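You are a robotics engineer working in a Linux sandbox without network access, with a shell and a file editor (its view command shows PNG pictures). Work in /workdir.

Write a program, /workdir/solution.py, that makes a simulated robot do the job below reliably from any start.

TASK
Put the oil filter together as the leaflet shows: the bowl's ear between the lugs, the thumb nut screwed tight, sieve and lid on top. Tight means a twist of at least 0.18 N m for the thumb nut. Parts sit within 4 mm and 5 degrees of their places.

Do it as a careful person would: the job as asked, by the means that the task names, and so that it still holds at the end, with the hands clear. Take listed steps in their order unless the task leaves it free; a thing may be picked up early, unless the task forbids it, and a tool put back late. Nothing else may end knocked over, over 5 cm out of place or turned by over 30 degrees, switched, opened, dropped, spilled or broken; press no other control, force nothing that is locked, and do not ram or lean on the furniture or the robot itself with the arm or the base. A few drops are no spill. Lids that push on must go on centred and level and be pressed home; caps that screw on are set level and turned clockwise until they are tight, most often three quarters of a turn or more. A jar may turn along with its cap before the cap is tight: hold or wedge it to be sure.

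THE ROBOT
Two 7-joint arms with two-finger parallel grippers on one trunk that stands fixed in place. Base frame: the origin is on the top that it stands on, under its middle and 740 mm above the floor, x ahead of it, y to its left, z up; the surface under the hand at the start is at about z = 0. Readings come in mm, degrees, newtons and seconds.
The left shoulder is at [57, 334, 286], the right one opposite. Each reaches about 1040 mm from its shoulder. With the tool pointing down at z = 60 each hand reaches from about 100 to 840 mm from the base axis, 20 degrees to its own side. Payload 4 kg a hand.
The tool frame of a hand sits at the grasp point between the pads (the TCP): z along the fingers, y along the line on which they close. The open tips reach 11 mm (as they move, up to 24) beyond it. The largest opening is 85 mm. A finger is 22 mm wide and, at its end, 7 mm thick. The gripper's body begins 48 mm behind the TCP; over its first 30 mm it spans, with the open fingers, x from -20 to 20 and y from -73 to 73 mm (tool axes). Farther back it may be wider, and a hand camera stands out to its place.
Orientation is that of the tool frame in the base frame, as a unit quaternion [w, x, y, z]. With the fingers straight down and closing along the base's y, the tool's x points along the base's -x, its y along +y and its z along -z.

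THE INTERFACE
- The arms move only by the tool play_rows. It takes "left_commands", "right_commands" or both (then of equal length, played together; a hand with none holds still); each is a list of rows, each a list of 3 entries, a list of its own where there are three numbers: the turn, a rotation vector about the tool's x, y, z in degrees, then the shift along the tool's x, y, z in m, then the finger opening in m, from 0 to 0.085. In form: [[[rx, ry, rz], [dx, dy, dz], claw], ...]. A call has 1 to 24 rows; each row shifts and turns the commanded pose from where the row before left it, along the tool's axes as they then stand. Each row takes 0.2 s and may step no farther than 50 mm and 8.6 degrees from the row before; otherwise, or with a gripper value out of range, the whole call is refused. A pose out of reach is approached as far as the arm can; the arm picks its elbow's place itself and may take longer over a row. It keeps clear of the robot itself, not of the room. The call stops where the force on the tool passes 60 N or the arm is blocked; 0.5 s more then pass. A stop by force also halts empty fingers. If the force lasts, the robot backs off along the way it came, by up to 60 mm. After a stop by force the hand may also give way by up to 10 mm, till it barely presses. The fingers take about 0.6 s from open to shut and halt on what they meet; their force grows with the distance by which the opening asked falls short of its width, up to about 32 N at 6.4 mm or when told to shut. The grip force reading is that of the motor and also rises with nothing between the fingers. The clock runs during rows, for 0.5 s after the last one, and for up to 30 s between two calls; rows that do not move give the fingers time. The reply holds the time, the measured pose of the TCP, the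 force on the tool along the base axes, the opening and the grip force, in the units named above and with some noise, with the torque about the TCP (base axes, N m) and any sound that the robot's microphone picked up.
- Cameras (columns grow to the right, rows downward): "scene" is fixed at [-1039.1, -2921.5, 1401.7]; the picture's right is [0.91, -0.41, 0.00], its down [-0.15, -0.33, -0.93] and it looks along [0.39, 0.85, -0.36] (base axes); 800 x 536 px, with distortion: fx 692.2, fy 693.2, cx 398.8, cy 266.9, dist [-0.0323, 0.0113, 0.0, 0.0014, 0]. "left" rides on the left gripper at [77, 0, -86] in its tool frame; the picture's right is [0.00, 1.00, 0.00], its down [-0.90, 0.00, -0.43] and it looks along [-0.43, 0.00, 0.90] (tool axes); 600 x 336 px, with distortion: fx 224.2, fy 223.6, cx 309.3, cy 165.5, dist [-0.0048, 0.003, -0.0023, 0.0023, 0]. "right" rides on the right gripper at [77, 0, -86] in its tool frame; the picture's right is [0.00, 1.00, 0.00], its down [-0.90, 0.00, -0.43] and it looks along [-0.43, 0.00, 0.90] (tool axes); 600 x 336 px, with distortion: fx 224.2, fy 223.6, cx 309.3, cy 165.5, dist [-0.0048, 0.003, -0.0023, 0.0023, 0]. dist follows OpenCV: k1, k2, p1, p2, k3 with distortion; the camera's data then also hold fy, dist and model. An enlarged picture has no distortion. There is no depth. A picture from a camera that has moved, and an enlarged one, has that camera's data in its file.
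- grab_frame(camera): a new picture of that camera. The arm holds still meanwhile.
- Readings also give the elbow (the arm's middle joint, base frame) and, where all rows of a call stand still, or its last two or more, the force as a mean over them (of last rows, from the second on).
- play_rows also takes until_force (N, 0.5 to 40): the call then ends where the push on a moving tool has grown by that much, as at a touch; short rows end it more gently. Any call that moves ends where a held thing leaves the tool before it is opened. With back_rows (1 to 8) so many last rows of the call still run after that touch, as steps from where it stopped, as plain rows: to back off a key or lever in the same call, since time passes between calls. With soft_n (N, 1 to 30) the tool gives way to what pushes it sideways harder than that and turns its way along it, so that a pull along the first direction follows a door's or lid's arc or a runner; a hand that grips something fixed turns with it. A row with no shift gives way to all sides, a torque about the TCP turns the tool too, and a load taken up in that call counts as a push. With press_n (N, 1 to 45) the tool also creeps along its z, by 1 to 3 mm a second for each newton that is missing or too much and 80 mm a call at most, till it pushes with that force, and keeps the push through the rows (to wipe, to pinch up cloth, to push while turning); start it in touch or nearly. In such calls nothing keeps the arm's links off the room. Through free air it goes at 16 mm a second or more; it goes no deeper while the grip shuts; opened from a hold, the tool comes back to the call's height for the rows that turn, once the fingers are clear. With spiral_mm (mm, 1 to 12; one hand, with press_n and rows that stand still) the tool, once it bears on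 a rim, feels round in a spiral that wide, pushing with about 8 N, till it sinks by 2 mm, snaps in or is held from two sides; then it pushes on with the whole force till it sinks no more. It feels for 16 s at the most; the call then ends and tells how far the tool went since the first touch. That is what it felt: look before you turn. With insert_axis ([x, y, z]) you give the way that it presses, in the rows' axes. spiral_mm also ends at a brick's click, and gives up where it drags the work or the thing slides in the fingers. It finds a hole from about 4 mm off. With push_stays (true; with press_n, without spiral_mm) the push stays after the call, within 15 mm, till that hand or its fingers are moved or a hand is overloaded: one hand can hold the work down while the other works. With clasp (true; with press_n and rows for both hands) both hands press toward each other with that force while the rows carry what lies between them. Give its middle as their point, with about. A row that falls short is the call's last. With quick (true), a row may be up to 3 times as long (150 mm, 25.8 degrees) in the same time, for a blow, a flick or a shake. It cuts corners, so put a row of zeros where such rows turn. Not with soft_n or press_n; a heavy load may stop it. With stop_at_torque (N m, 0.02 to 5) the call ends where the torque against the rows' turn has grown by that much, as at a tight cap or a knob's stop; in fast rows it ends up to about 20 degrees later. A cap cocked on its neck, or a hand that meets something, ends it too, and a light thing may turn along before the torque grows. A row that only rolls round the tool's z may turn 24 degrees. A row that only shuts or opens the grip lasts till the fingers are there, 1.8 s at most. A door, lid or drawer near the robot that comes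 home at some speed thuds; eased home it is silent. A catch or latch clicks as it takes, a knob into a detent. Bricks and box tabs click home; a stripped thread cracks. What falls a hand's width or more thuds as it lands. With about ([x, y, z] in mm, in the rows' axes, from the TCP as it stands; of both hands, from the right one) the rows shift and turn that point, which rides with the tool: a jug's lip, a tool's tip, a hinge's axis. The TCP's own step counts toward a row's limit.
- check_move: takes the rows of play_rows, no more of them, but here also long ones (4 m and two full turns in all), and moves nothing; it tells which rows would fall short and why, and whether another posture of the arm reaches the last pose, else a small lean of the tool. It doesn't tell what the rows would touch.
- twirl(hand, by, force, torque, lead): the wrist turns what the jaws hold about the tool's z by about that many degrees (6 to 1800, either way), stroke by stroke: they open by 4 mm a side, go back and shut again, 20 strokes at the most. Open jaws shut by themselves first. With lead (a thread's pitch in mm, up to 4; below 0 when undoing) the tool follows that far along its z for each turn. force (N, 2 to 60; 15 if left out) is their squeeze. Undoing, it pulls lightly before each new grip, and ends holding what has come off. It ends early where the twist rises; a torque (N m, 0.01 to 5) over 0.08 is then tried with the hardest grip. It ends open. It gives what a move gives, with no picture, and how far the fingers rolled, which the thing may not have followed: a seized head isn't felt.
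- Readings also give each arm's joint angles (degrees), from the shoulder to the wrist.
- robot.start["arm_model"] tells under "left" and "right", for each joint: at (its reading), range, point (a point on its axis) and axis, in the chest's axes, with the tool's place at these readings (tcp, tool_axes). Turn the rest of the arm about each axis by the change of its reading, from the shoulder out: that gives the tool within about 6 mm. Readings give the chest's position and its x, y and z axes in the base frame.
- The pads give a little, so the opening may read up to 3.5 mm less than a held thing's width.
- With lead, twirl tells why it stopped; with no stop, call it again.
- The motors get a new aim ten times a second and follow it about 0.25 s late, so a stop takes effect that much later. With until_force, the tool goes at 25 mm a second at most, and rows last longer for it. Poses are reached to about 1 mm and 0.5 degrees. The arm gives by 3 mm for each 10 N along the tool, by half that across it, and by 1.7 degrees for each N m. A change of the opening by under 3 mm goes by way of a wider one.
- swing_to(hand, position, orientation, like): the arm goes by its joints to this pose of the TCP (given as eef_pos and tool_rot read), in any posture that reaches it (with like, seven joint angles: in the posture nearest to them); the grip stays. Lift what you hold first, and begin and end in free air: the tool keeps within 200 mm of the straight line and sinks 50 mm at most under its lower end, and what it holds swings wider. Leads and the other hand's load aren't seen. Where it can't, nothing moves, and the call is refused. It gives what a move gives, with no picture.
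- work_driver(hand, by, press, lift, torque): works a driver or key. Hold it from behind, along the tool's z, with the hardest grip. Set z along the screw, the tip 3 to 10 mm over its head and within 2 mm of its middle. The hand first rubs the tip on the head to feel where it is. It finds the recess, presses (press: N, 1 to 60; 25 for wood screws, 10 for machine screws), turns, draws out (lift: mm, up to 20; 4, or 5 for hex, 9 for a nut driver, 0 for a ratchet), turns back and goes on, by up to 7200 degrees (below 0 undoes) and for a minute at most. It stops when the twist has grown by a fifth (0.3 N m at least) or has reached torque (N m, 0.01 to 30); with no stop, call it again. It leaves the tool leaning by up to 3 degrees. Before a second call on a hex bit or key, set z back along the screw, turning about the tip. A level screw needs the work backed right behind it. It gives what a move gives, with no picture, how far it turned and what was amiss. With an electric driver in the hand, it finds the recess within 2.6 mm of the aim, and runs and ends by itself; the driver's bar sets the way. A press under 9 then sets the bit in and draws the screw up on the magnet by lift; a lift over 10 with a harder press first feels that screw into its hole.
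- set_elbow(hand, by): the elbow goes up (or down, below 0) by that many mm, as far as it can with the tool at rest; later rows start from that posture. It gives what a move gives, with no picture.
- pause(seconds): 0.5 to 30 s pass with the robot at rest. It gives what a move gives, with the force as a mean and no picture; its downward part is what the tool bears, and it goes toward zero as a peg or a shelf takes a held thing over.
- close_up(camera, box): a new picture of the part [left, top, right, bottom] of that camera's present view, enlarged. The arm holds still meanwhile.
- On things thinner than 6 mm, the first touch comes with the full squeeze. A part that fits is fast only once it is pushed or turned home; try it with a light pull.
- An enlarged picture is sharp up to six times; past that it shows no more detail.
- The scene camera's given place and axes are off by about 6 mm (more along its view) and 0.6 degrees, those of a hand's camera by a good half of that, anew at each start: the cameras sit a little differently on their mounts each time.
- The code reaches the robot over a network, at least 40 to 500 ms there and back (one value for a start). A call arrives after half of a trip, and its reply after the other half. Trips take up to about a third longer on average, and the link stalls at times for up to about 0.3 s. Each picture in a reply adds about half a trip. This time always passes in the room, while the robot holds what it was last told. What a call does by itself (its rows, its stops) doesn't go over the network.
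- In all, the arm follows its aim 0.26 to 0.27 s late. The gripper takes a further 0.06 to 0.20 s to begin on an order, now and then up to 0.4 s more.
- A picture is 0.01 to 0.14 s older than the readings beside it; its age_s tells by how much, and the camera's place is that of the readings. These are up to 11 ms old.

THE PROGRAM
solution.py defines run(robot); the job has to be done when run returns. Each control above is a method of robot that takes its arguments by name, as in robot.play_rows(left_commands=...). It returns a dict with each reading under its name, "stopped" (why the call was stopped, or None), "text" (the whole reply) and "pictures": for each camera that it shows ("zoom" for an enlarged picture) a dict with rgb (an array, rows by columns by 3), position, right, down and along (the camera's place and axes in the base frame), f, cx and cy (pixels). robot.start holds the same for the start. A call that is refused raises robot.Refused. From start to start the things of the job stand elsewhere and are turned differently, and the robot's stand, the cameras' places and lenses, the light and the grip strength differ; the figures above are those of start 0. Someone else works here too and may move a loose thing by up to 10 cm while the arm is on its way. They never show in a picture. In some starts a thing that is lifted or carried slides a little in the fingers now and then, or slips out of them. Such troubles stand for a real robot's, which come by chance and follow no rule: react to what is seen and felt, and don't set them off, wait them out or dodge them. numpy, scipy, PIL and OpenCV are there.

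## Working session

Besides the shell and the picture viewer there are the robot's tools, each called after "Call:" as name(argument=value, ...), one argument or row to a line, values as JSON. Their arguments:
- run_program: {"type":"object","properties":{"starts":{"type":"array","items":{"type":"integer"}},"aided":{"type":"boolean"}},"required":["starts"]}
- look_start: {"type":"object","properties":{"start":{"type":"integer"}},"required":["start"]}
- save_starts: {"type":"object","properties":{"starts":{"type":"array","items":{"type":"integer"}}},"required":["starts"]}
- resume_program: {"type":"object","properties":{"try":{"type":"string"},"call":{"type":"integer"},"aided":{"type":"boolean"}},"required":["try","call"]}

Start 0 reads:
t: 0.0
left_eef_pos: [464.8, 281.5, 302.3]
left_tool_rot: [0.0, 0.0, 1.0, 0.0]
left_wrist_force: [0.6, -0.8, 0.3]
left_wrist_torque: [0.02, -0.04, -0.01]
left_width: 85.1
left_gripper_force: 0.0
left_joint angles: [-39.9, 32.7, -76.9, 89.2, 32.0, 83.6, 141.5]
left_elbow: [223.6, 480.5, 643.6]
right_eef_pos: [456.8, -52.3, 362.8]
right_tool_rot: [0.001, 0.0, 1.0, 0.0]
right_wrist_force: [-0.4, 0.0, 0.7]
right_wrist_torque: [-0.04, 0.0, 0.0]
right_width: 85.1
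right_gripper_force: 0.0
right_joint angles: [37.2, 23.7, 4.0, 66.1, -1.6, 90.2, 146.5]
right_elbow: [198.2, -232.9, 673.3]
chest position: [-0.0, 0.0, 286.0]
chest axes: [[1.0, 0.0004, 0.0], [-0.0004, 1.0, 0.0], [0.0, 0.0, 1.0]]
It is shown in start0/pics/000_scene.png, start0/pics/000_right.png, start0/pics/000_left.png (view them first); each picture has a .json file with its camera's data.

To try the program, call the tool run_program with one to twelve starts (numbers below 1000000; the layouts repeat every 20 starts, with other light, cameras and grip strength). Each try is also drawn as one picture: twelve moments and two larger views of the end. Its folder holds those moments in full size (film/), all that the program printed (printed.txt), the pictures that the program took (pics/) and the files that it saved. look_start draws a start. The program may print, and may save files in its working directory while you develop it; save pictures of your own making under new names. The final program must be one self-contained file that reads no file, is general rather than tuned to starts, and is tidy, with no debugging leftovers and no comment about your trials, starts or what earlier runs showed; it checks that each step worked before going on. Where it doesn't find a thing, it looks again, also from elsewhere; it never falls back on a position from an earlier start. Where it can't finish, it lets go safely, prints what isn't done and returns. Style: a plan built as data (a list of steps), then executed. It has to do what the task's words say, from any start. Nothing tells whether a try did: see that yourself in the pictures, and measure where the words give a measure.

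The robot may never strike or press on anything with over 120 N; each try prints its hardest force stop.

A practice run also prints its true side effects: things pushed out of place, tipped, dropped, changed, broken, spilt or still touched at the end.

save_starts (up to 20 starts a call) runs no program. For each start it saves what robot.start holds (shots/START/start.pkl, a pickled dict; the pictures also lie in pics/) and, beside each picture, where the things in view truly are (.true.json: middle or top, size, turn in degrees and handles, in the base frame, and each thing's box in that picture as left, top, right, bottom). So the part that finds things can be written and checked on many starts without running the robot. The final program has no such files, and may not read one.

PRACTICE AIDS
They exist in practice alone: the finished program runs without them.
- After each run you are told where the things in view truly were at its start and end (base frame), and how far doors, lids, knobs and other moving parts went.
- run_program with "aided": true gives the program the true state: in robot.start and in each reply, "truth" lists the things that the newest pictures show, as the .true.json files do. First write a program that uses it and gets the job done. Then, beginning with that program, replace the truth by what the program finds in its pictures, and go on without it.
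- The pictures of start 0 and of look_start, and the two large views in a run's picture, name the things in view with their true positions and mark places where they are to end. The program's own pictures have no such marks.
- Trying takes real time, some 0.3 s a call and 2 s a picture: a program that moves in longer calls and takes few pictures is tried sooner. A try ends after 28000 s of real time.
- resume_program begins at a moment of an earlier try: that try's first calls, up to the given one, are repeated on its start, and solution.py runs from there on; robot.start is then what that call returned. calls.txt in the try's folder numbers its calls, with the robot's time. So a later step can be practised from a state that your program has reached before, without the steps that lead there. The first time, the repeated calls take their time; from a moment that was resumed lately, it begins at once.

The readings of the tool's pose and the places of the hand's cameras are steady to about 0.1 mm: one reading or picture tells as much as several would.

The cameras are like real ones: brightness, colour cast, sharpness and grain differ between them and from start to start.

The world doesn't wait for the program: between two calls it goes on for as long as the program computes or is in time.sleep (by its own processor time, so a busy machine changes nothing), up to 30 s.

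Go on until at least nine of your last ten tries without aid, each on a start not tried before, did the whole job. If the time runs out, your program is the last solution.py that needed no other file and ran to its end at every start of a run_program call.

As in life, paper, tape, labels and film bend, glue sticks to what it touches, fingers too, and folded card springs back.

```bash
cd /workdir; ls -laR . | head -50; cat start0/pics/*.json; nproc; free -g; python3 -V
```

```text
.:
total 16
drwxr-xr-x  4 agent agent 4096 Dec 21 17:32 .
drwxr-xr-x 22 root  root  4096 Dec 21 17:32 ..
drwxr-xr-x  2 agent agent 4096 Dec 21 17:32 pics
drwxr-xr-x  3 agent agent 4096 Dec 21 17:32 start0

./pics:
total 8
drwxr-xr-x 2 agent agent 4096 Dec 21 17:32 .
drwxr-xr-x 4 agent agent 4096 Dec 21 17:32 ..

./start0:
total 12
drwxr-xr-x 3 agent agent 4096 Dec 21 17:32 .
drwxr-xr-x 4 agent agent 4096 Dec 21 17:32 ..
drwxr-xr-x 2 agent agent 4096 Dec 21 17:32 pics

./start0/pics:
total 1032
drwxr-xr-x 2 agent agent   4096 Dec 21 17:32 .
drwxr-xr-x 3 agent agent   4096 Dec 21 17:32 ..
-rw-r--r-- 1 agent agent    267 Jan  1  1970 000_left.json
-rw-r--r-- 1 agent agent 258868 Jan  1  1970 000_left.png
-rw-r--r-- 1 agent agent    269 Jan  1  1970 000_right.json
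-rw-r--r-- 1 agent agent 253257 Jan  1  1970 000_right.png
-rw-r--r-- 1 agent agent    274 Jan  1  1970 000_scene.json
-rw-r--r-- 1 agent agent 518819 Jan  1  1970 000_scene.png
{"position": [388.8, 281.6, 388.1], "right": [-0.0016, 1.0, 0.0], "down": [0.9029, 0.0014, 0.4298], "along": [0.4298, 0.0007, -0.9029], "f": 224.2, "cx": 309.3, "cy": 165.5, "fy": 223.6, "dist": [-0.0048, 0.003, -0.0023, 0.0023, 0], "model": "radial", "age_s": 0.026}{"position": [380.5, -52.8, 448.8], "right": [-0.0013, 1.0, 0.0008], "down": [0.9024, 0.0009, 0.4309], "along": [0.4309, 0.0013, -0.9024], "f": 224.2, "cx": 309.3, "cy": 165.5, "fy": 223.6, "dist": [-0.0048, 0.003, -0.0023, 0.0023, 0], "model": "radial", "age_s": 0.03}{"position": [-1039.1, -2921.5, 1401.7], "right": [0.9099, -0.4148, 0.0], "down": [-0.1509, -0.331, -0.9315], "along": [0.3864, 0.8476, -0.3637], "f": 692.2, "cx": 398.8, "cy": 266.9, "fy": 693.2, "dist": [-0.0323, 0.0113, 0.0, 0.0014, 0], "model": "radial", "age_s": 0.015}2
               total        used        free      shared  buff/cache   available
Mem:               3           0           3           0           0           3
Swap:              0           0           0
Python 3.13.15
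```

View /workdir/start0/pics/000_scene.png

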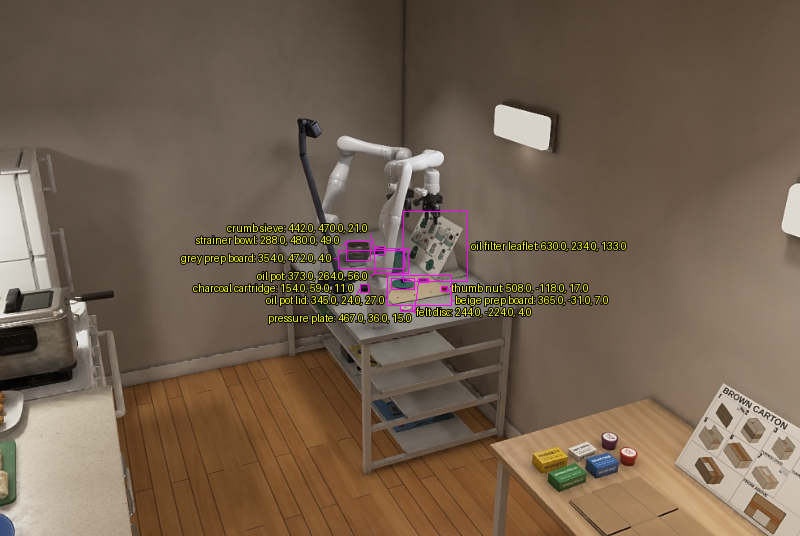

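View /workdir/start0/pics/000_right.png

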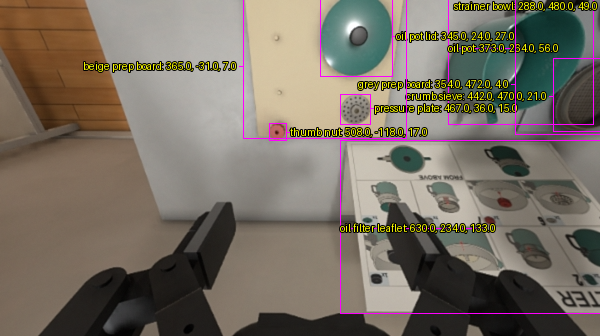

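View /workdir/start0/pics/000_left.png

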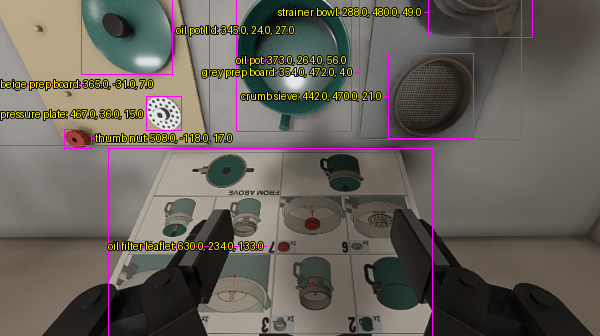

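Call:
save_starts(
  starts=[0,1,2,3,4,5,6,7,8,9,10,11,12,13,14,15,16,17,18,19],
)

```text
shots/0: start.pkl, pics/000_scene.true.json, pics/000_right.true.json, pics/000_left.true.json
shots/1: start.pkl, pics/000_scene.true.json, pics/000_right.true.json, pics/000_left.true.json
shots/2: start.pkl, pics/000_scene.true.json, pics/000_right.true.json, pics/000_left.true.json
shots/3: start.pkl, pics/000_scene.true.json, pics/000_right.true.json, pics/000_left.true.json
shots/4: start.pkl, pics/000_scene.true.json, pics/000_right.true.json, pics/000_left.true.json
shots/5: start.pkl, pics/000_scene.true.json, pics/000_right.true.json, pics/000_left.true.json
shots/6: start.pkl, pics/000_scene.true.json, pics/000_right.true.json, pics/000_left.true.json
shots/7: start.pkl, pics/000_scene.true.json, pics/000_right.true.json, pics/000_left.true.json
shots/8: start.pkl, pics/000_scene.true.json, pics/000_right.true.json, pics/000_left.true.json
shots/9: start.pkl, pics/000_scene.true.json, pics/000_right.true.json, pics/000_left.true.json
shots/10: start.pkl, pics/000_scene.true.json, pics/000_right.true.json, pics/000_left.true.json
shots/11: start.pkl, pics/000_scene.true.json, pics/000_right.true.json, pics/000_left.true.json
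shots/12: start.pkl, pics/000_scene.true.json, pics/000_right.true.json, pics/000_left.true.json
shots/13: start.pkl, pics/000_scene.true.json, pics/000_right.true.json, pics/000_left.true.json
shots/14: start.pkl, pics/000_scene.true.json, pics/000_right.true.json, pics/000_left.true.json
shots/15: start.pkl, pics/000_scene.true.json, pics/000_right.true.json, pics/000_left.true.json
shots/16: start.pkl, pics/000_scene.true.json, pics/000_right.true.json, pics/000_left.true.json
shots/17: start.pkl, pics/000_scene.true.json, pics/000_right.true.json, pics/000_left.true.json
shots/18: start.pkl, pics/000_scene.true.json, pics/000_right.true.json, pics/000_left.true.json
shots/19: start.pkl, pics/000_scene.true.json, pics/000_right.true.json, pics/000_left.true.json
```

```bash
cd /workdir; ls -R shots | head -40; pip list 2>/dev/null
```

```text
shots:
0
1
10
11
12
13
14
15
16
17
18
19
2
3
4
5
6
7
8
9

shots/0:
pics
start.pkl

shots/0/pics:
000_left.json
000_left.png
000_left.true.json
000_right.json
000_right.png
000_right.true.json
000_scene.json
000_scene.png
000_scene.true.json

shots/1:
pics
start.pkl
```

```bash
cd /workdir; cat shots/0/pics/000_scene.true.json; echo; python3 -c "
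import pickle
d=pickle.load(open('shots/0/start.pkl','rb'))
for k,v in d.items():
    if k=='pictures':
        for c,p in v.items(): print(c,{a:(b if a!='rgb' else b.shape) for a,b in p.items()})
    else: print(k,':',v)
"; python3 -c "
import numpy, scipy, cv2, PIL; print(numpy.__version__, scipy.__version__, cv2.__version__, PIL.__version__)"; python3 -c "import matplotlib; print(matplotlib.__version__)"; which gcc g++
```

```text
{"time_s": 0.0, "things": [{"name": "oil pot", "centre": [373.0, 264.0, 56.0], "size": [209.0, 134.0, 112.0], "yaw": 169.0, "tilt": 0, "foot_top_z": [0.0, 112.0], "box": [374, 248, 408, 273]}, {"name": "strainer bowl", "centre": [288.0, 480.0, 49.0], "size": [161.0, 131.0, 82.0], "yaw": 31.0, "tilt": 0, "foot_top_z": [8.0, 90.0], "box": [346, 241, 370, 260]}, {"name": "felt disc", "centre": [244.0, -224.0, 4.0], "size": [57.0, 54.0, 8.0], "yaw": -48.0, "tilt": 0, "foot_top_z": [0.0, 8.0], "box": [400, 305, 412, 311]}, {"name": "charcoal cartridge", "centre": [154.0, 59.0, 11.0], "size": [55.0, 52.0, 22.0], "yaw": -141.0, "tilt": 0, "foot_top_z": [0.0, 22.0], "box": [360, 284, 368, 292]}, {"name": "pressure plate", "centre": [467.0, 36.0, 15.0], "size": [57.0, 54.0, 13.0], "yaw": 74.0, "tilt": 0, "foot_top_z": [8.0, 21.0], "box": [418, 278, 428, 282]}, {"name": "crumb sieve", "centre": [442.0, 470.0, 21.0], "size": [127.0, 124.0, 26.0], "yaw": -91.0, "tilt": 0, "foot_top_z": [8.0, 34.0], "box": [374, 246, 384, 254]}, {"name": "oil pot lid", "centre": [345.0, 24.0, 27.0], "size": [120.0, 120.0, 37.0], "yaw": -90.0, "tilt": 0, "foot_top_z": [8.0, 45.0], "box": [391, 278, 414, 289]}, {"name": "thumb nut", "centre": [508.0, -118.0, 17.0], "size": [32.0, 32.0, 18.0], "yaw": -70.0, "tilt": 0, "foot_top_z": [8.0, 26.0], "box": [441, 286, 447, 291]},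 {"name": "oil filter leaflet", "centre": [630.0, 234.0, 133.0], "size": [420.0, 193.0, 265.0], "yaw": -90.0, "tilt": 0, "foot_top_z": [0.0, 265.0], "box": [403, 211, 467, 281]}, {"name": "grey prep board", "centre": [354.0, 472.0, 4.0], "size": [200.0, 320.0, 8.0], "yaw": -91.0, "tilt": 0, "foot_top_z": [0.0, 8.0], "box": [338, 250, 404, 268]}, {"name": "beige prep board", "centre": [365.0, -31.0, 7.0], "size": [260.0, 320.0, 14.0], "yaw": -90.0, "tilt": 0, "foot_top_z": [0.0, 14.0], "box": [387, 275, 451, 305]}]}
stopped : None
text : t: 0.0
left_eef_pos: [464.8, 281.5, 302.3]
left_tool_rot: [0.0, 0.0, 1.0, 0.0]
left_wrist_force: [0.6, -0.8, 0.3]
left_wrist_torque: [0.02, -0.04, -0.01]
left_width: 85.1
left_gripper_force: 0.0
left_joint angles: [-39.9, 32.7, -76.9, 89.2, 32.0, 83.6, 141.5]
left_elbow: [223.6, 480.5, 643.6]
right_eef_pos: [456.8, -52.3, 362.8]
right_tool_rot: [0.001, 0.0, 1.0, 0.0]
right_wrist_force: [-0.4, 0.0, 0.7]
right_wrist_torque: [-0.04, 0.0, 0.0]
right_width: 85.1
right_gripper_force: 0.0
right_joint angles: [37.2, 23.7, 4.0, 66.1, -1.6, 90.2, 146.5]
right_elbow: [198.2, -232.9, 673.3]
chest position: [-0.0, 0.0, 286.0]
chest axes: [[1.0, 0.0004, 0.0], [-0.0004, 1.0, 0.0], [0.0, 0.0, 1.0]]
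t : 0.0
left_eef_pos : [464.8, 281.5, 302.3]
left_tool_rot : [0.0, 0.0, 1.0, 0.0]
left_wrist_force : [0.6, -0.8, 0.3]
left_wrist_torque : [0.02, -0.04, -0.01]
left_width : 85.1
left_gripper_force : 0.0
left_joint angles : [-39.9, 32.7, -76.9, 89.2, 32.0, 83.6, 141.5]
left_elbow : [223.6, 480.5, 643.6]
right_eef_pos : [456.8, -52.3, 362.8]
right_tool_rot : [0.001, 0.0, 1.0, 0.0]
right_wrist_force : [-0.4, 0.0, 0.7]
right_wrist_torque : [-0.04, 0.0, 0.0]
right_width : 85.1
right_gripper_force : 0.0
right_joint angles : [37.2, 23.7, 4.0, 66.1, -1.6, 90.2, 146.5]
right_elbow : [198.2, -232.9, 673.3]
chest position : [-0.0, 0.0, 286.0]
chest axes : [[1.0, 0.0004, 0.0], [-0.0004, 1.0, 0.0], [0.0, 0.0, 1.0]]
scene {'position': array([-1039.1, -2921.5,  1401.7]), 'right': array([ 0.9099, -0.4148,  0.    ]), 'down': array([-0.1509, -0.331 , -0.9315]), 'along': array([ 0.3864,  0.8476, -0.3637]), 'f': 692.2, 'cx': 398.8, 'cy': 266.9, 'fy': 693.2, 'dist': array([-0.0323,  0.0113,  0.    ,  0.0014,  0.    ]), 'model': 'radial', 'age_s': 0.015, 'rgb': (536, 800, 3)}
right {'position': array([380.5, -52.8, 448.8]), 'right': array([-1.3e-03,  1.0e+00,  8.0e-04]), 'down': array([9.024e-01, 9.000e-04, 4.309e-01]), 'along': array([ 0.4309,  0.0013, -0.9024]), 'f': 224.2, 'cx': 309.3, 'cy': 165.5, 'fy': 223.6, 'dist': array([-0.0048,  0.003 , -0.0023,  0.0023,  0.    ]), 'model': 'radial', 'age_s': 0.03, 'rgb': (336, 600, 3)}
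left {'position': array([388.8, 281.6, 388.1]), 'right': array([-0.0016,  1.    ,  0.    ]), 'down': array([0.9029, 0.0014, 0.4298]), 'along': array([ 4.298e-01,  7.000e-04, -9.029e-01]), 'f': 224.2, 'cx': 309.3, 'cy': 165.5, 'fy': 223.6, 'dist': array([-0.0048,  0.003 , -0.0023,  0.0023,  0.    ]), 'model': 'radial', 'age_s': 0.026, 'rgb': (336, 600, 3)}
arm_model : {'left': {'at': [-39.95, 32.71, -76.85, 89.17, 31.97, 83.65, 141.48], 'range': [[-175.0, 175.0], [-126.0, 126.0], [-175.0, 175.0], [2.0, 145.0], [-175.0, 175.0], [-117.0, 117.0], [-175.0, 175.0]], 'point': [[60.0, 330.0, -128.3], [56.5, 334.1, 0.0], [139.6, 412.0, 177.1], [223.7, 480.5, 357.4], [382.7, 347.1, 337.7], [465.0, 281.5, 326.0], [464.9, 281.3, 158.5]], 'axis': [[0.0, 0.0, -1.0], [-0.6421, 0.7666, 0.0], [0.4143, 0.347, 0.8414], [0.4821, 0.7005, -0.5262], [0.7779, -0.6186, -0.1107], [0.6224, 0.7827, 0.0], [-0.0001, 0.0, -1.0]], 'slides': [False, False, False, False, False, False, False], 'tcp': [464.9, 281.3, 16.5], 'tool_axes': [[-1.0, -0.0004, 0.0001], [-0.0004, 1.0, 0.0], [-0.0001, 0.0, -1.0]]}, 'right': {'at': [37.16, 23.66, 3.98, 66.15, -1.61, 90.17, 146.5], 'range': [[-175.0, 175.0], [-126.0, 126.0], [-175.0, 175.0], [2.0, 145.0], [-175.0, 175.0], [-117.0, 117.0], [-175.0, 175.0]], 'point': [[60.0, -330.0, -128.3], [63.2, -334.3, 0.0], [134.4, -288.4, 192.7], [198.1, -232.1, 385.3], [368.4, -111.6, 386.0], [456.6, -53.0, 386.4], [456.7, -52.7, 219.0]], 'axis': [[0.0, 0.0, 1.0], [-0.6041, 0.7969, 0.0], [-0.3198, -0.2424, -0.9159], [-0.5519, 0.8334, -0.0279], [-0.8337, -0.5522, -0.0042], [-0.5522, 0.8337, 0.0002], [-0.001, -0.0009, 1.0]], 'slides': [False, False, False, False, False, False, False], 'tcp': [456.8, -52.6, 76.9], 'tool_axes': [[-1.0, -0.0003, -0.001], [-0.0003, 1.0, 0.0009], [0.001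, 0.0009, -1.0]]}}
2.3.5 1.16.1 4.12.0 12.3.0Traceback (most recent call last):
  File "<string>", line 1, in <module>
    import matplotlib; print(matplotlib.__version__)
    ^^^^^^^^^^^^^^^^^
ModuleNotFoundError: No module named 'matplotlib'
which: no gcc in (/usr/local/sbin:/usr/local/bin:/usr/sbin:/usr/bin:/sbin:/bin)
which: no g++ in (/usr/local/sbin:/usr/local/bin:/usr/sbin:/usr/bin:/sbin:/bin)
```

```bash
cd /workdir; cat > tab.py <<'E'
import json,pickle,glob
for s in range(20):
    T={}
    for c in ['scene','left','right']:
        for t in json.load(open(f'shots/{s}/pics/000_{c}.true.json'))['things']: T[t['name']]=t
    d=pickle.load(open(f'shots/{s}/start.pkl','rb'))
    print('---',s,d['left_eef_pos'],d['right_eef_pos'],d['chest position'],d['chest axes'][0], d['pictures']['scene']['position'])
    for n,t in T.items(): print('   ',n.ljust(20),t['centre'],t['size'],t['yaw'],t['tilt'],t['foot_top_z'])
E
python3 tab.py
```

```text
--- 0 [464.8, 281.5, 302.3] [456.8, -52.3, 362.8] [-0.0, 0.0, 286.0] [1.0, 0.0004, 0.0] [-1039.1 -2921.5  1401.7]
    oil pot              [373.0, 264.0, 56.0] [209.0, 134.0, 112.0] 169.0 0 [0.0, 112.0]
    strainer bowl        [288.0, 480.0, 49.0] [161.0, 131.0, 82.0] 31.0 0 [8.0, 90.0]
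    felt disc            [244.0, -224.0, 4.0] [57.0, 54.0, 8.0] -48.0 0 [0.0, 8.0]
    charcoal cartridge   [154.0, 59.0, 11.0] [55.0, 52.0, 22.0] -141.0 0 [0.0, 22.0]
    pressure plate       [467.0, 36.0, 15.0] [57.0, 54.0, 13.0] 74.0 0 [8.0, 21.0]
    crumb sieve          [442.0, 470.0, 21.0] [127.0, 124.0, 26.0] -91.0 0 [8.0, 34.0]
    oil pot lid          [345.0, 24.0, 27.0] [120.0, 120.0, 37.0] -90.0 0 [8.0, 45.0]
    thumb nut            [508.0, -118.0, 17.0] [32.0, 32.0, 18.0] -70.0 0 [8.0, 26.0]
    oil filter leaflet   [630.0, 234.0, 133.0] [420.0, 193.0, 265.0] -90.0 0 [0.0, 265.0]
    grey prep board      [354.0, 472.0, 4.0] [200.0, 320.0, 8.0] -91.0 0 [0.0, 8.0]
    beige prep board     [365.0, -31.0, 7.0] [260.0, 320.0, 14.0] -90.0 0 [0.0, 14.0]
--- 1 [459.6, 290.0, 306.6] [442.8, -124.3, 275.4] [0.0, -0.1, 285.6] [1.0, 0.0, 0.0] [-1560.1 -1340.3   975.9]
    oil pot              [374.0, 230.0, 56.0] [209.0, 134.0, 112.0] 2.0 0 [0.0, 112.0]
    strainer bowl        [279.0, 484.0, 49.0] [161.0, 131.0, 82.0] 42.0 0 [8.0, 90.0]
    felt disc            [188.0, -111.0, 9.0] [57.0, 54.0, 8.0] -123.0 11 [-2.0, 20.0]
    charcoal cartridge   [434.0, -233.0, 11.0] [55.0, 52.0, 22.0] -123.0 0 [0.0, 22.0]
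    pressure plate       [312.0, -219.0, 7.0] [57.0, 54.0, 13.0] 85.0 0 [0.0, 13.0]
    crumb sieve          [432.0, 504.0, 21.0] [127.0, 124.0, 26.0] -80.0 0 [8.0, 34.0]
    oil pot lid          [345.0, 24.0, 27.0] [120.0, 120.0, 37.0] -90.0 0 [8.0, 45.0]
    thumb nut            [514.0, -34.0, 17.0] [32.0, 32.0, 18.0] -116.0 0 [8.0, 26.0]
    oil filter leaflet   [630.0, 234.0, 133.0] [420.0, 193.0, 265.0] -90.0 0 [0.0, 265.0]
    beige prep board     [365.0, -31.0, 7.0] [260.0, 320.0, 14.0] -90.0 0 [0.0, 14.0]
    grey prep board      [345.0, 489.0, 4.0] [200.0, 320.0, 8.0] -80.0 0 [0.0, 8.0]
--- 2 [507.4, 368.5, 311.4] [368.3, -75.6, 376.5] [0.1, 0.1, 285.7] [1.0, 0.0, 0.0] [ -828.3 -1619.1  1163.7]
    oil pot              [252.0, 265.0, 56.0] [209.0, 134.0, 112.0] -169.0 0 [0.0, 112.0]
    strainer bowl        [272.0, 524.0, 49.0] [161.0, 131.0, 82.0] 26.0 0 [8.0, 90.0]
    felt disc            [193.0, 8.0, 10.0] [57.0, 54.0, 8.0] 47.0 12 [-2.0, 22.0]
    charcoal cartridge   [256.0, -150.0, 19.0] [55.0, 52.0, 22.0] 116.0 0 [8.0, 30.0]
    pressure plate       [602.0, -122.0, 7.0] [57.0, 54.0, 13.0] -154.0 0 [0.0, 13.0]
    crumb sieve          [425.0, 501.0, 21.0] [127.0, 124.0, 26.0] -96.0 0 [8.0, 34.0]
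    oil pot lid          [345.0, 24.0, 27.0] [120.0, 120.0, 37.0] -90.0 0 [8.0, 45.0]
    thumb nut            [501.0, -22.0, 17.0] [32.0, 32.0, 18.0] 152.0 0 [8.0, 26.0]
    oil filter leaflet   [630.0, 234.0, 133.0] [420.0, 193.0, 265.0] -90.0 0 [0.0, 265.0]
    beige prep board     [365.0, -31.0, 7.0] [260.0, 320.0, 14.0] -90.0 0 [0.0, 14.0]
    grey prep board      [338.0, 510.0, 4.0] [200.0, 320.0, 8.0] -96.0 0 [0.0, 8.0]
--- 3 [432.7, 155.5, 283.0] [407.4, -213.3, 359.3] [0.0, -0.1, 285.8] [1.0, 0.0004, 0.0] [ -832.9 -2116.8   325.4]
    oil pot              [401.0, 135.0, 56.0] [209.0, 134.0, 112.0] -131.0 0 [0.0, 112.0]
    strainer bowl        [253.0, 415.0, 49.0] [161.0, 131.0, 82.0] 96.0 0 [8.0, 90.0]
    felt disc            [233.0, -236.0, 12.0] [57.0, 54.0, 8.0] -48.0 0 [8.0, 16.0]
    charcoal cartridge   [478.0, -312.0, 11.0] [55.0, 52.0, 22.0] -134.0 0 [0.0, 22.0]
    pressure plate       [446.0, -179.0, 15.0] [57.0, 54.0, 13.0] -177.0 0 [8.0, 21.0]
    crumb sieve          [430.0, 398.0, 21.0] [127.0, 124.0, 26.0] -94.0 0 [8.0, 34.0]
    oil pot lid          [345.0, -76.0, 27.0] [120.0, 120.0, 37.0] -90.0 0 [8.0, 45.0]
    thumb nut            [516.0, -156.0, 17.0] [32.0, 32.0, 18.0] 162.0 0 [8.0, 26.0]
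    oil filter leaflet   [633.0, 147.0, 133.0] [420.0, 193.0, 265.0] -90.0 0 [0.0, 265.0]
    beige prep board     [365.0, -131.0, 7.0] [260.0, 320.0, 14.0] -90.0 0 [0.0, 14.0]
    grey prep board      [342.0, 405.0, 4.0] [200.0, 320.0, 8.0] -94.0 0 [0.0, 8.0]
--- 4 [346.6, 301.9, 370.0] [375.1, -25.3, 369.1] [0.0, -0.1, 285.8] [1.0, 0.0, 0.0] [-94.9  23.7 804. ]
    oil pot              [332.0, 263.0, 56.0] [209.0, 134.0, 112.0] -173.0 0 [0.0, 112.0]
    strainer bowl        [289.0, 538.0, 49.0] [161.0, 131.0, 82.0] 26.0 0 [8.0, 90.0]
    felt disc            [228.0, 97.0, 12.0] [57.0, 54.0, 8.0] -88.0 0 [8.0, 16.0]
    charcoal cartridge   [270.0, -246.0, 11.0] [55.0, 52.0, 22.0] 84.0 0 [0.0, 22.0]
    pressure plate       [485.0, -186.0, 11.0] [57.0, 54.0, 13.0] 24.0 9 [-1.0, 23.0]
    crumb sieve          [442.0, 514.0, 21.0] [127.0, 124.0, 26.0] -96.0 0 [8.0, 34.0]
    oil pot lid          [345.0, 24.0, 27.0] [120.0, 120.0, 37.0] -90.0 0 [8.0, 45.0]
    thumb nut            [490.0, -51.0, 17.0] [32.0, 32.0, 18.0] 33.0 0 [8.0, 26.0]
    beige prep board     [365.0, -31.0, 7.0] [260.0, 320.0, 14.0] -90.0 0 [0.0, 14.0]
    oil filter leaflet   [630.0, 234.0, 133.0] [420.0, 193.0, 265.0] -90.0 0 [0.0, 265.0]
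    grey prep board      [354.0, 524.0, 4.0] [200.0, 320.0, 8.0] -96.0 0 [0.0, 8.0]
--- 5 [410.1, 207.8, 297.8] [429.5, -164.1, 368.3] [-0.0, 0.0, 285.9] [1.0, 0.0, 0.0] [ -990.1 -1985.1  1311.4]
    oil pot              [345.0, 183.0, 56.0] [209.0, 134.0, 112.0] -103.0 0 [0.0, 112.0]
    strainer bowl        [225.0, 430.0, 49.0] [161.0, 131.0, 82.0] 34.0 0 [8.0, 90.0]
    felt disc            [418.0, -49.0, 12.0] [57.0, 54.0, 8.0] 2.0 0 [8.0, 16.0]
    charcoal cartridge   [551.0, -95.0, 11.0] [55.0, 52.0, 22.0] 1.0 0 [0.0, 22.0]
    pressure plate       [377.0, -270.0, 7.0] [57.0, 54.0, 13.0] -178.0 0 [0.0, 13.0]
    crumb sieve          [379.0, 427.0, 21.0] [127.0, 124.0, 26.0] -88.0 0 [8.0, 34.0]
    oil pot lid          [295.0, -26.0, 27.0] [120.0, 120.0, 37.0] -90.0 0 [8.0, 45.0]
    thumb nut            [447.0, -161.0, 17.0] [32.0, 32.0, 18.0] -90.0 0 [8.0, 26.0]
    oil filter leaflet   [580.0, 184.0, 133.0] [420.0, 193.0, 265.0] -90.0 0 [0.0, 265.0]
    grey prep board      [292.0, 425.0, 4.0] [200.0, 320.0, 8.0] -88.0 0 [0.0, 8.0]
    beige prep board     [315.0, -81.0, 7.0] [260.0, 320.0, 14.0] -90.0 0 [0.0, 14.0]
--- 6 [470.6, 271.3, 305.7] [421.1, -185.3, 315.2] [0.0, -0.0, 285.7] [1.0, 0.0, 0.0] [ -987.4 -1389.1  1287.3]
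    oil pot              [256.0, 259.0, 56.0] [209.0, 134.0, 112.0] 178.0 0 [0.0, 112.0]
    strainer bowl        [278.0, 533.0, 49.0] [161.0, 131.0, 82.0] 28.0 0 [8.0, 90.0]
    felt disc            [469.0, -231.0, 4.0] [57.0, 54.0, 8.0] 46.0 0 [0.0, 8.0]
    charcoal cartridge   [124.0, 1.0, 11.0] [55.0, 52.0, 22.0] -18.0 0 [0.0, 22.0]
    pressure plate       [371.0, -171.0, 12.0] [57.0, 54.0, 13.0] -140.0 13 [-2.0, 27.0]
    crumb sieve          [432.0, 515.0, 21.0] [127.0, 124.0, 26.0] -94.0 0 [8.0, 34.0]
    oil pot lid          [326.0, 22.0, 27.0] [120.0, 120.0, 37.0] -62.0 0 [8.0, 45.0]
    thumb nut            [501.0, -48.0, 17.0] [32.0, 32.0, 18.0] 26.0 0 [8.0, 26.0]
    oil filter leaflet   [630.0, 234.0, 133.0] [420.0, 193.0, 265.0] -90.0 0 [0.0, 265.0]
    beige prep board     [365.0, -31.0, 7.0] [260.0, 320.0, 14.0] -90.0 0 [0.0, 14.0]
    grey prep board      [344.0, 521.0, 4.0] [200.0, 320.0, 8.0] -94.0 0 [0.0, 8.0]
--- 7 [367.5, 81.5, 334.3] [413.6, -201.4, 364.7] [-0.0, -0.1, 285.8] [1.0, 0.0, 0.0] [ -849.4 -2141.3   437. ]
    oil pot              [370.0, 136.0, 56.0] [209.0, 134.0, 112.0] -163.0 0 [0.0, 112.0]
    strainer bowl        [238.0, 357.0, 49.0] [161.0, 131.0, 82.0] -156.0 0 [8.0, 90.0]
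    felt disc            [224.0, -171.0, 12.0] [57.0, 54.0, 8.0] 113.0 0 [8.0, 16.0]
    charcoal cartridge   [627.0, -235.0, 11.0] [55.0, 52.0, 22.0] 97.0 0 [0.0, 22.0]
    pressure plate       [397.0, -176.0, 15.0] [57.0, 54.0, 13.0] -178.0 0 [8.0, 21.0]
    crumb sieve          [429.0, 370.0, 21.0] [127.0, 124.0, 26.0] -96.0 0 [8.0, 34.0]
    oil pot lid          [345.0, -76.0, 27.0] [120.0, 120.0, 37.0] -90.0 0 [8.0, 45.0]
    thumb nut            [504.0, -226.0, 17.0] [32.0, 32.0, 18.0] 31.0 0 [8.0, 26.0]
    oil filter leaflet   [630.0, 134.0, 133.0] [420.0, 193.0, 265.0] -90.0 0 [0.0, 265.0]
    beige prep board     [365.0, -131.0, 7.0] [260.0, 320.0, 14.0] -90.0 0 [0.0, 14.0]
    grey prep board      [341.0, 380.0, 4.0] [200.0, 320.0, 8.0] -96.0 0 [0.0, 8.0]
--- 8 [504.5, 362.1, 334.3] [375.7, -21.8, 367.5] [-0.1, 0.1, 285.8] [1.0, 0.0, 0.0] [-1585.2 -1771.1  1193.3]
    oil pot              [227.0, 238.0, 56.0] [209.0, 134.0, 112.0] -4.0 0 [0.0, 112.0]
    strainer bowl        [174.0, 462.0, 49.0] [161.0, 131.0, 82.0] 172.0 0 [8.0, 90.0]
    felt disc            [103.0, 60.0, 12.0] [57.0, 54.0, 8.0] -132.0 16 [-3.0, 26.0]
    charcoal cartridge   [301.0, -89.0, 19.0] [55.0, 52.0, 22.0] -52.0 0 [8.0, 30.0]
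    pressure plate       [312.0, -233.0, 7.0] [57.0, 54.0, 13.0] -34.0 0 [0.0, 13.0]
    crumb sieve          [342.0, 515.0, 21.0] [127.0, 124.0, 26.0] -88.0 0 [8.0, 34.0]
    oil pot lid          [245.0, 24.0, 27.0] [120.0, 120.0, 37.0] -90.0 0 [8.0, 45.0]
    thumb nut            [406.0, -92.0, 17.0] [32.0, 32.0, 18.0] -104.0 0 [8.0, 26.0]
    oil filter leaflet   [530.0, 234.0, 133.0] [420.0, 193.0, 265.0] -90.0 0 [0.0, 265.0]
    beige prep board     [265.0, -31.0, 7.0] [260.0, 320.0, 14.0] -90.0 0 [0.0, 14.0]
    grey prep board      [254.0, 511.0, 4.0] [200.0, 320.0, 8.0] -88.0 0 [0.0, 8.0]
--- 9 [402.7, 484.7, 282.7] [376.1, 9.4, 368.5] [0.0, -0.1, 285.8] [1.0, 0.0, 0.0] [-1341.5   609.6  1340.8]
    oil pot              [254.0, 234.0, 56.0] [209.0, 134.0, 112.0] -96.0 0 [0.0, 112.0]
    strainer bowl        [196.0, 495.0, 49.0] [161.0, 131.0, 82.0] 32.0 0 [8.0, 90.0]
    felt disc            [119.0, -128.0, 12.0] [57.0, 54.0, 8.0] -167.0 0 [8.0, 16.0]
    charcoal cartridge   [484.0, -68.0, 11.0] [55.0, 52.0, 22.0] 6.0 0 [0.0, 22.0]
    pressure plate       [104.0, 81.0, 15.0] [57.0, 54.0, 13.0] -6.0 0 [8.0, 21.0]
    crumb sieve          [351.0, 488.0, 21.0] [127.0, 124.0, 26.0] -90.0 0 [8.0, 34.0]
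    oil pot lid          [238.0, 28.0, 27.0] [120.0, 120.0, 37.0] -91.0 0 [8.0, 45.0]
    thumb nut            [369.0, -55.0, 17.0] [32.0, 32.0, 18.0] 54.0 0 [8.0, 26.0]
    grey prep board      [263.0, 488.0, 4.0] [200.0, 320.0, 8.0] -90.0 0 [0.0, 8.0]
    oil filter leaflet   [530.0, 234.0, 133.0] [420.0, 193.0, 265.0] -90.0 0 [0.0, 265.0]
    beige prep board     [257.0, -28.0, 7.0] [260.0, 320.0, 14.0] -91.0 0 [0.0, 14.0]
--- 10 [419.7, 400.0, 362.0] [372.3, -54.0, 359.9] [0.1, 0.2, 285.8] [1.0, 0.0004, 0.0] [-1397.2 -1436.5  1055.8]
    oil pot              [301.0, 238.0, 56.0] [209.0, 134.0, 112.0] 116.0 0 [0.0, 112.0]
    strainer bowl        [299.0, 531.0, 49.0] [161.0, 131.0, 82.0] -89.0 0 [8.0, 90.0]
    felt disc            [66.0, -108.0, 4.0] [57.0, 54.0, 8.0] 98.0 0 [0.0, 8.0]
    charcoal cartridge   [641.0, -173.0, 11.0] [55.0, 52.0, 22.0] -117.0 0 [0.0, 22.0]
    pressure plate       [229.0, 58.0, 15.0] [57.0, 54.0, 13.0] -175.0 0 [8.0, 21.0]
    crumb sieve          [445.0, 521.0, 21.0] [127.0, 124.0, 26.0] -92.0 0 [8.0, 34.0]
    oil pot lid          [345.0, 24.0, 27.0] [120.0, 120.0, 37.0] -90.0 0 [8.0, 45.0]
    thumb nut            [496.0, -52.0, 17.0] [32.0, 32.0, 18.0] 88.0 0 [8.0, 26.0]
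    beige prep board     [365.0, -31.0, 7.0] [260.0, 320.0, 14.0] -90.0 0 [0.0, 14.0]
    oil filter leaflet   [630.0, 234.0, 133.0] [420.0, 193.0, 265.0] -90.0 0 [0.0, 265.0]
    grey prep board      [357.0, 524.0, 4.0] [200.0, 320.0, 8.0] -92.0 0 [0.0, 8.0]
--- 11 [443.3, 122.2, 287.4] [450.6, -304.1, 290.0] [0.1, -0.1, 285.7] [1.0, 0.0004, 0.0] [ -587.9 -2151.5  1184.4]
    oil pot              [172.0, 156.0, 56.0] [209.0, 134.0, 112.0] 178.0 0 [0.0, 112.0]
    strainer bowl        [262.0, 360.0, 49.0] [161.0, 131.0, 82.0] 94.0 0 [8.0, 90.0]
    felt disc            [198.0, -228.0, 10.0] [57.0, 54.0, 8.0] 162.0 14 [-2.0, 23.0]
    charcoal cartridge   [329.0, 90.0, 11.0] [55.0, 52.0, 22.0] 0.0 0 [0.0, 22.0]
    pressure plate       [231.0, -117.0, 15.0] [57.0, 54.0, 13.0] 170.0 0 [8.0, 21.0]
    crumb sieve          [435.0, 372.0, 21.0] [127.0, 124.0, 26.0] -86.0 0 [8.0, 34.0]
    oil pot lid          [345.0, -76.0, 27.0] [120.0, 120.0, 37.0] -90.0 0 [8.0, 45.0]
    thumb nut            [497.0, -211.0, 17.0] [32.0, 32.0, 18.0] -90.0 0 [8.0, 26.0]
    oil filter leaflet   [630.0, 134.0, 133.0] [420.0, 193.0, 265.0] -90.0 0 [0.0, 265.0]
    beige prep board     [365.0, -131.0, 7.0] [260.0, 320.0, 14.0] -90.0 0 [0.0, 14.0]
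    grey prep board      [348.0, 366.0, 4.0] [200.0, 320.0, 8.0] -86.0 0 [0.0, 8.0]
--- 12 [364.1, 93.8, 357.7] [378.5, -261.4, 346.8] [0.0, 0.1, 285.7] [1.0, 0.0, 0.0] [-702.4  657.1 1419.7]
    oil pot              [312.0, 161.0, 56.0] [209.0, 134.0, 112.0] -16.0 0 [0.0, 112.0]
    strainer bowl        [296.0, 433.0, 49.0] [161.0, 131.0, 82.0] 32.0 0 [8.0, 90.0]
    felt disc            [360.0, -264.0, 11.0] [57.0, 54.0, 8.0] -170.0 15 [-1.0, 24.0]
    charcoal cartridge   [109.0, -63.0, 11.0] [55.0, 52.0, 22.0] -153.0 0 [0.0, 22.0]
    pressure plate       [505.0, -310.0, 7.0] [57.0, 54.0, 13.0] -147.0 0 [0.0, 13.0]
    crumb sieve          [451.0, 426.0, 21.0] [127.0, 124.0, 26.0] -90.0 0 [8.0, 34.0]
    oil pot lid          [331.0, -75.0, 27.0] [120.0, 120.0, 37.0] 36.0 0 [8.0, 45.0]
    thumb nut            [515.0, -196.0, 17.0] [32.0, 32.0, 18.0] -14.0 0 [8.0, 26.0]
    beige prep board     [365.0, -131.0, 7.0] [260.0, 320.0, 14.0] -90.0 0 [0.0, 14.0]
    oil filter leaflet   [630.0, 134.0, 133.0] [420.0, 193.0, 265.0] -90.0 0 [0.0, 265.0]
--- 13 [447.9, 103.5, 307.2] [458.7, -291.5, 273.6] [-0.1, -0.0, 286.0] [1.0, 0.0004, 0.0] [-1371.5 -1399.4  1125.5]
    oil pot              [365.0, 184.0, 56.0] [209.0, 134.0, 112.0] -90.0 0 [0.0, 112.0]
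    strainer bowl        [247.0, 439.0, 49.0] [161.0, 131.0, 82.0] -163.0 0 [8.0, 90.0]
    felt disc            [416.0, -275.0, 4.0] [57.0, 54.0, 8.0] -163.0 0 [0.0, 8.0]
    charcoal cartridge   [462.0, -103.0, 19.0] [55.0, 52.0, 22.0] 178.0 0 [8.0, 30.0]
    pressure plate       [499.0, -252.0, 7.0] [57.0, 54.0, 13.0] 177.0 0 [0.0, 13.0]
    crumb sieve          [436.0, 452.0, 21.0] [127.0, 124.0, 26.0] -96.0 0 [8.0, 34.0]
    oil pot lid          [345.0, -26.0, 27.0] [120.0, 120.0, 37.0] -90.0 0 [8.0, 45.0]
    thumb nut            [497.0, -161.0, 17.0] [32.0, 32.0, 18.0] -90.0 0 [8.0, 26.0]
    oil filter leaflet   [630.0, 184.0, 133.0] [420.0, 193.0, 265.0] -90.0 0 [0.0, 265.0]
    beige prep board     [365.0, -81.0, 7.0] [260.0, 320.0, 14.0] -90.0 0 [0.0, 14.0]
--- 14 [425.7, 173.9, 326.7] [417.6, -192.5, 369.9] [0.0, 0.2, 285.7] [1.0, 0.0004, 0.0] [ -844.7 -2537.7  1219.6]
    oil pot              [316.0, 182.0, 56.0] [209.0, 134.0, 112.0] -150.0 0 [0.0, 112.0]
    strainer bowl        [285.0, 457.0, 49.0] [161.0, 131.0, 82.0] 36.0 0 [8.0, 90.0]
    felt disc            [312.0, -168.0, 12.0] [57.0, 54.0, 8.0] 120.0 0 [8.0, 16.0]
    charcoal cartridge   [123.0, -36.0, 11.0] [55.0, 52.0, 22.0] 163.0 0 [0.0, 22.0]
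    pressure plate       [535.0, -187.0, 12.0] [57.0, 54.0, 13.0] 165.0 13 [-2.0, 26.0]
    crumb sieve          [440.0, 462.0, 21.0] [127.0, 124.0, 26.0] -86.0 0 [8.0, 34.0]
    oil pot lid          [345.0, -26.0, 27.0] [120.0, 120.0, 37.0] -90.0 0 [8.0, 45.0]
    thumb nut            [480.0, -94.0, 17.0] [32.0, 32.0, 18.0] 111.0 0 [8.0, 26.0]
    oil filter leaflet   [635.0, 243.0, 133.0] [420.0, 193.0, 265.0] -90.0 0 [0.0, 265.0]
    beige prep board     [365.0, -81.0, 7.0] [260.0, 320.0, 14.0] -90.0 0 [0.0, 14.0]
    grey prep board      [352.0, 455.0, 4.0] [200.0, 320.0, 8.0] -86.0 0 [0.0, 8.0]
--- 15 [436.6, 144.2, 273.9] [435.4, -147.8, 286.6] [-0.0, 0.2, 285.8] [1.0, 0.0004, 0.0] [-1282.6 -2324.1  1276. ]
    oil pot              [339.0, 228.0, 56.0] [209.0, 134.0, 112.0] 23.0 0 [0.0, 112.0]
    strainer bowl        [289.0, 515.0, 49.0] [161.0, 131.0, 82.0] 30.0 0 [8.0, 90.0]
    felt disc            [187.0, -221.0, 4.0] [57.0, 54.0, 8.0] 124.0 0 [0.0, 8.0]
    charcoal cartridge   [213.0, 41.0, 19.0] [55.0, 52.0, 22.0] 19.0 0 [8.0, 30.0]
    pressure plate       [367.0, -241.0, 7.0] [57.0, 54.0, 13.0] 85.0 0 [0.0, 13.0]
    crumb sieve          [444.0, 502.0, 21.0] [127.0, 124.0, 26.0] -92.0 0 [8.0, 34.0]
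    oil pot lid          [345.0, 24.0, 27.0] [120.0, 120.0, 37.0] -90.0 0 [8.0, 45.0]
    thumb nut            [497.0, -111.0, 17.0] [32.0, 32.0, 18.0] -90.0 0 [8.0, 26.0]
    oil filter leaflet   [630.0, 234.0, 133.0] [420.0, 193.0, 265.0] -90.0 0 [0.0, 265.0]
    beige prep board     [365.0, -31.0, 7.0] [260.0, 320.0, 14.0] -90.0 0 [0.0, 14.0]
--- 16 [394.5, 236.5, 362.5] [374.5, -34.8, 286.8] [-0.2, -0.1, 285.7] [1.0, 0.0004, 0.0] [-1583.4 -1393.5   891.2]
    oil pot              [373.0, 241.0, 56.0] [209.0, 134.0, 112.0] -175.0 0 [0.0, 112.0]
    strainer bowl        [275.0, 517.0, 49.0] [161.0, 131.0, 82.0] 22.0 0 [8.0, 90.0]
    felt disc            [377.0, -175.0, 9.0] [57.0, 54.0, 8.0] -106.0 11 [-1.0, 20.0]
    charcoal cartridge   [168.0, 216.0, 11.0] [55.0, 52.0, 22.0] -2.0 0 [0.0, 22.0]
    pressure plate       [113.0, 2.0, 7.0] [57.0, 54.0, 13.0] -165.0 0 [0.0, 13.0]
    crumb sieve          [426.0, 483.0, 21.0] [127.0, 124.0, 26.0] -100.0 0 [8.0, 34.0]
    oil pot lid          [345.0, 24.0, 27.0] [120.0, 120.0, 37.0] -90.0 0 [8.0, 45.0]
    thumb nut            [497.0, -111.0, 17.0] [32.0, 32.0, 18.0] -90.0 0 [8.0, 26.0]
    beige prep board     [365.0, -31.0, 7.0] [260.0, 320.0, 14.0] -90.0 0 [0.0, 14.0]
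    oil filter leaflet   [630.0, 234.0, 133.0] [420.0, 193.0, 265.0] -90.0 0 [0.0, 265.0]
    grey prep board      [339.0, 498.0, 4.0] [200.0, 320.0, 8.0] -100.0 0 [0.0, 8.0]
--- 17 [407.4, 213.0, 318.9] [431.9, -157.3, 348.4] [0.1, 0.0, 285.9] [1.0, 0.0004, 0.0] [-1378.1   607.2  1269.4]
    oil pot              [364.0, 254.0, 56.0] [209.0, 134.0, 112.0] -160.0 0 [0.0, 112.0]
    strainer bowl        [274.0, 500.0, 49.0] [161.0, 131.0, 82.0] 36.0 0 [8.0, 90.0]
    felt disc            [214.0, -207.0, 4.0] [57.0, 54.0, 8.0] 107.0 0 [0.0, 8.0]
    charcoal cartridge   [459.0, 83.0, 19.0] [55.0, 52.0, 22.0] 43.0 0 [8.0, 30.0]
    pressure plate       [597.0, -96.0, 7.0] [57.0, 54.0, 13.0] -157.0 0 [0.0, 13.0]
    crumb sieve          [429.0, 505.0, 21.0] [127.0, 124.0, 26.0] -86.0 0 [8.0, 34.0]
    oil pot lid          [333.0, 11.0, 27.0] [120.0, 120.0, 37.0] -91.0 0 [8.0, 45.0]
    thumb nut            [479.0, -47.0, 17.0] [32.0, 32.0, 18.0] -144.0 0 [8.0, 26.0]
    oil filter leaflet   [630.0, 234.0, 133.0] [420.0, 193.0, 265.0] -90.0 0 [0.0, 265.0]
    beige prep board     [352.0, -44.0, 7.0] [260.0, 320.0, 14.0] -91.0 0 [0.0, 14.0]
    grey prep board      [341.0, 498.0, 4.0] [200.0, 320.0, 8.0] -86.0 0 [0.0, 8.0]
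--- 18 [436.3, 145.7, 284.7] [411.7, -204.6, 363.9] [-0.1, 0.2, 285.8] [1.0, 0.0004, 0.0] [-1536.5 -1786.1  1250.3]
    oil pot              [353.0, 133.0, 56.0] [209.0, 134.0, 112.0] -172.0 0 [0.0, 112.0]
    strainer bowl        [277.0, 373.0, 49.0] [161.0, 131.0, 82.0] -6.0 0 [8.0, 90.0]
    felt disc            [116.0, -110.0, 4.0] [57.0, 54.0, 8.0] 78.0 0 [0.0, 8.0]
    pressure plate       [566.0, -183.0, 7.0] [57.0, 54.0, 13.0] -20.0 0 [0.0, 13.0]
    crumb sieve          [443.0, 381.0, 21.0] [127.0, 124.0, 26.0] -92.0 0 [8.0, 34.0]
    oil pot lid          [334.0, -62.0, 27.0] [120.0, 120.0, 37.0] -169.0 0 [8.0, 45.0]
    thumb nut            [497.0, -211.0, 17.0] [32.0, 32.0, 18.0] -90.0 0 [8.0, 26.0]
    oil filter leaflet   [630.0, 134.0, 133.0] [420.0, 193.0, 265.0] -90.0 0 [0.0, 265.0]
    beige prep board     [365.0, -131.0, 7.0] [260.0, 320.0, 14.0] -90.0 0 [0.0, 14.0]
    grey prep board      [355.0, 384.0, 4.0] [200.0, 320.0, 8.0] -92.0 0 [0.0, 8.0]
--- 19 [415.4, 197.0, 329.4] [430.9, -160.5, 361.3] [0.1, 0.3, 285.9] [1.0, 0.0004, 0.0] [ -585.1 -1951.2   842.5]
    oil pot              [164.0, 141.0, 56.0] [209.0, 134.0, 112.0] 164.0 0 [0.0, 112.0]
    strainer bowl        [294.0, 378.0, 49.0] [161.0, 131.0, 82.0] 30.0 0 [8.0, 90.0]
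    charcoal cartridge   [431.0, -269.0, 17.0] [55.0, 52.0, 22.0] -126.0 14 [-2.0, 37.0]
    pressure plate       [457.0, -27.0, 15.0] [57.0, 54.0, 13.0] -70.0 0 [8.0, 21.0]
    crumb sieve          [448.0, 365.0, 21.0] [127.0, 124.0, 26.0] -92.0 0 [8.0, 34.0]
    oil pot lid          [345.0, -76.0, 27.0] [120.0, 120.0, 37.0] -90.0 0 [8.0, 45.0]
    thumb nut            [497.0, -211.0, 17.0] [32.0, 32.0, 18.0] -90.0 0 [8.0, 26.0]
    oil filter leaflet   [630.0, 134.0, 133.0] [420.0, 193.0, 265.0] -90.0 0 [0.0, 265.0]
    beige prep board     [365.0, -131.0, 7.0] [260.0, 320.0, 14.0] -90.0 0 [0.0, 14.0]
    grey prep board      [361.0, 368.0, 4.0] [200.0, 320.0, 8.0] -92.0 0 [0.0, 8.0]
```

```bash
cd /workdir; cat > mont.py <<'E'
import sys,cv2,numpy as np
def mont(files,cols,out,scale=1.0,label=True):
    ims=[]
    for f in files:
        im=cv2.imread(f) if isinstance(f,str) else f.copy()
        if scale!=1: im=cv2.resize(im,None,fx=scale,fy=scale,interpolation=cv2.INTER_CUBIC if scale>1 else cv2.INTER_AREA)
        if label and isinstance(f,str): cv2.putText(im,'/'.join(f.split('/')[-3:]),(3,12),0,0.4,(0,255,255),1)
        ims.append(im)
    h=max(i.shape[0] for i in ims); w=max(i.shape[1] for i in ims)
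    rows=(len(ims)+cols-1)//cols
    M=np.zeros((rows*h,cols*w,3),np.uint8)
    for k,i in enumerate(ims): M[(k//cols)*h:(k//cols)*h+i.shape[0],(k%cols)*w:(k%cols)*w+i.shape[1]]=i
    cv2.imwrite(out,M)
if __name__=='__main__':
    mont(sys.argv[4:],int(sys.argv[2]),sys.argv[1],float(sys.argv[3]))
E
mkdir -p v; python3 mont.py v/a.png 3 1 shots/{1,2,3,4,5,6}/pics/000_{left,right}.png;  python3 mont.py v/b.png 2 1 shots/{4,9,3,12}/pics/000_scene.png
```

```text
(no output)
```

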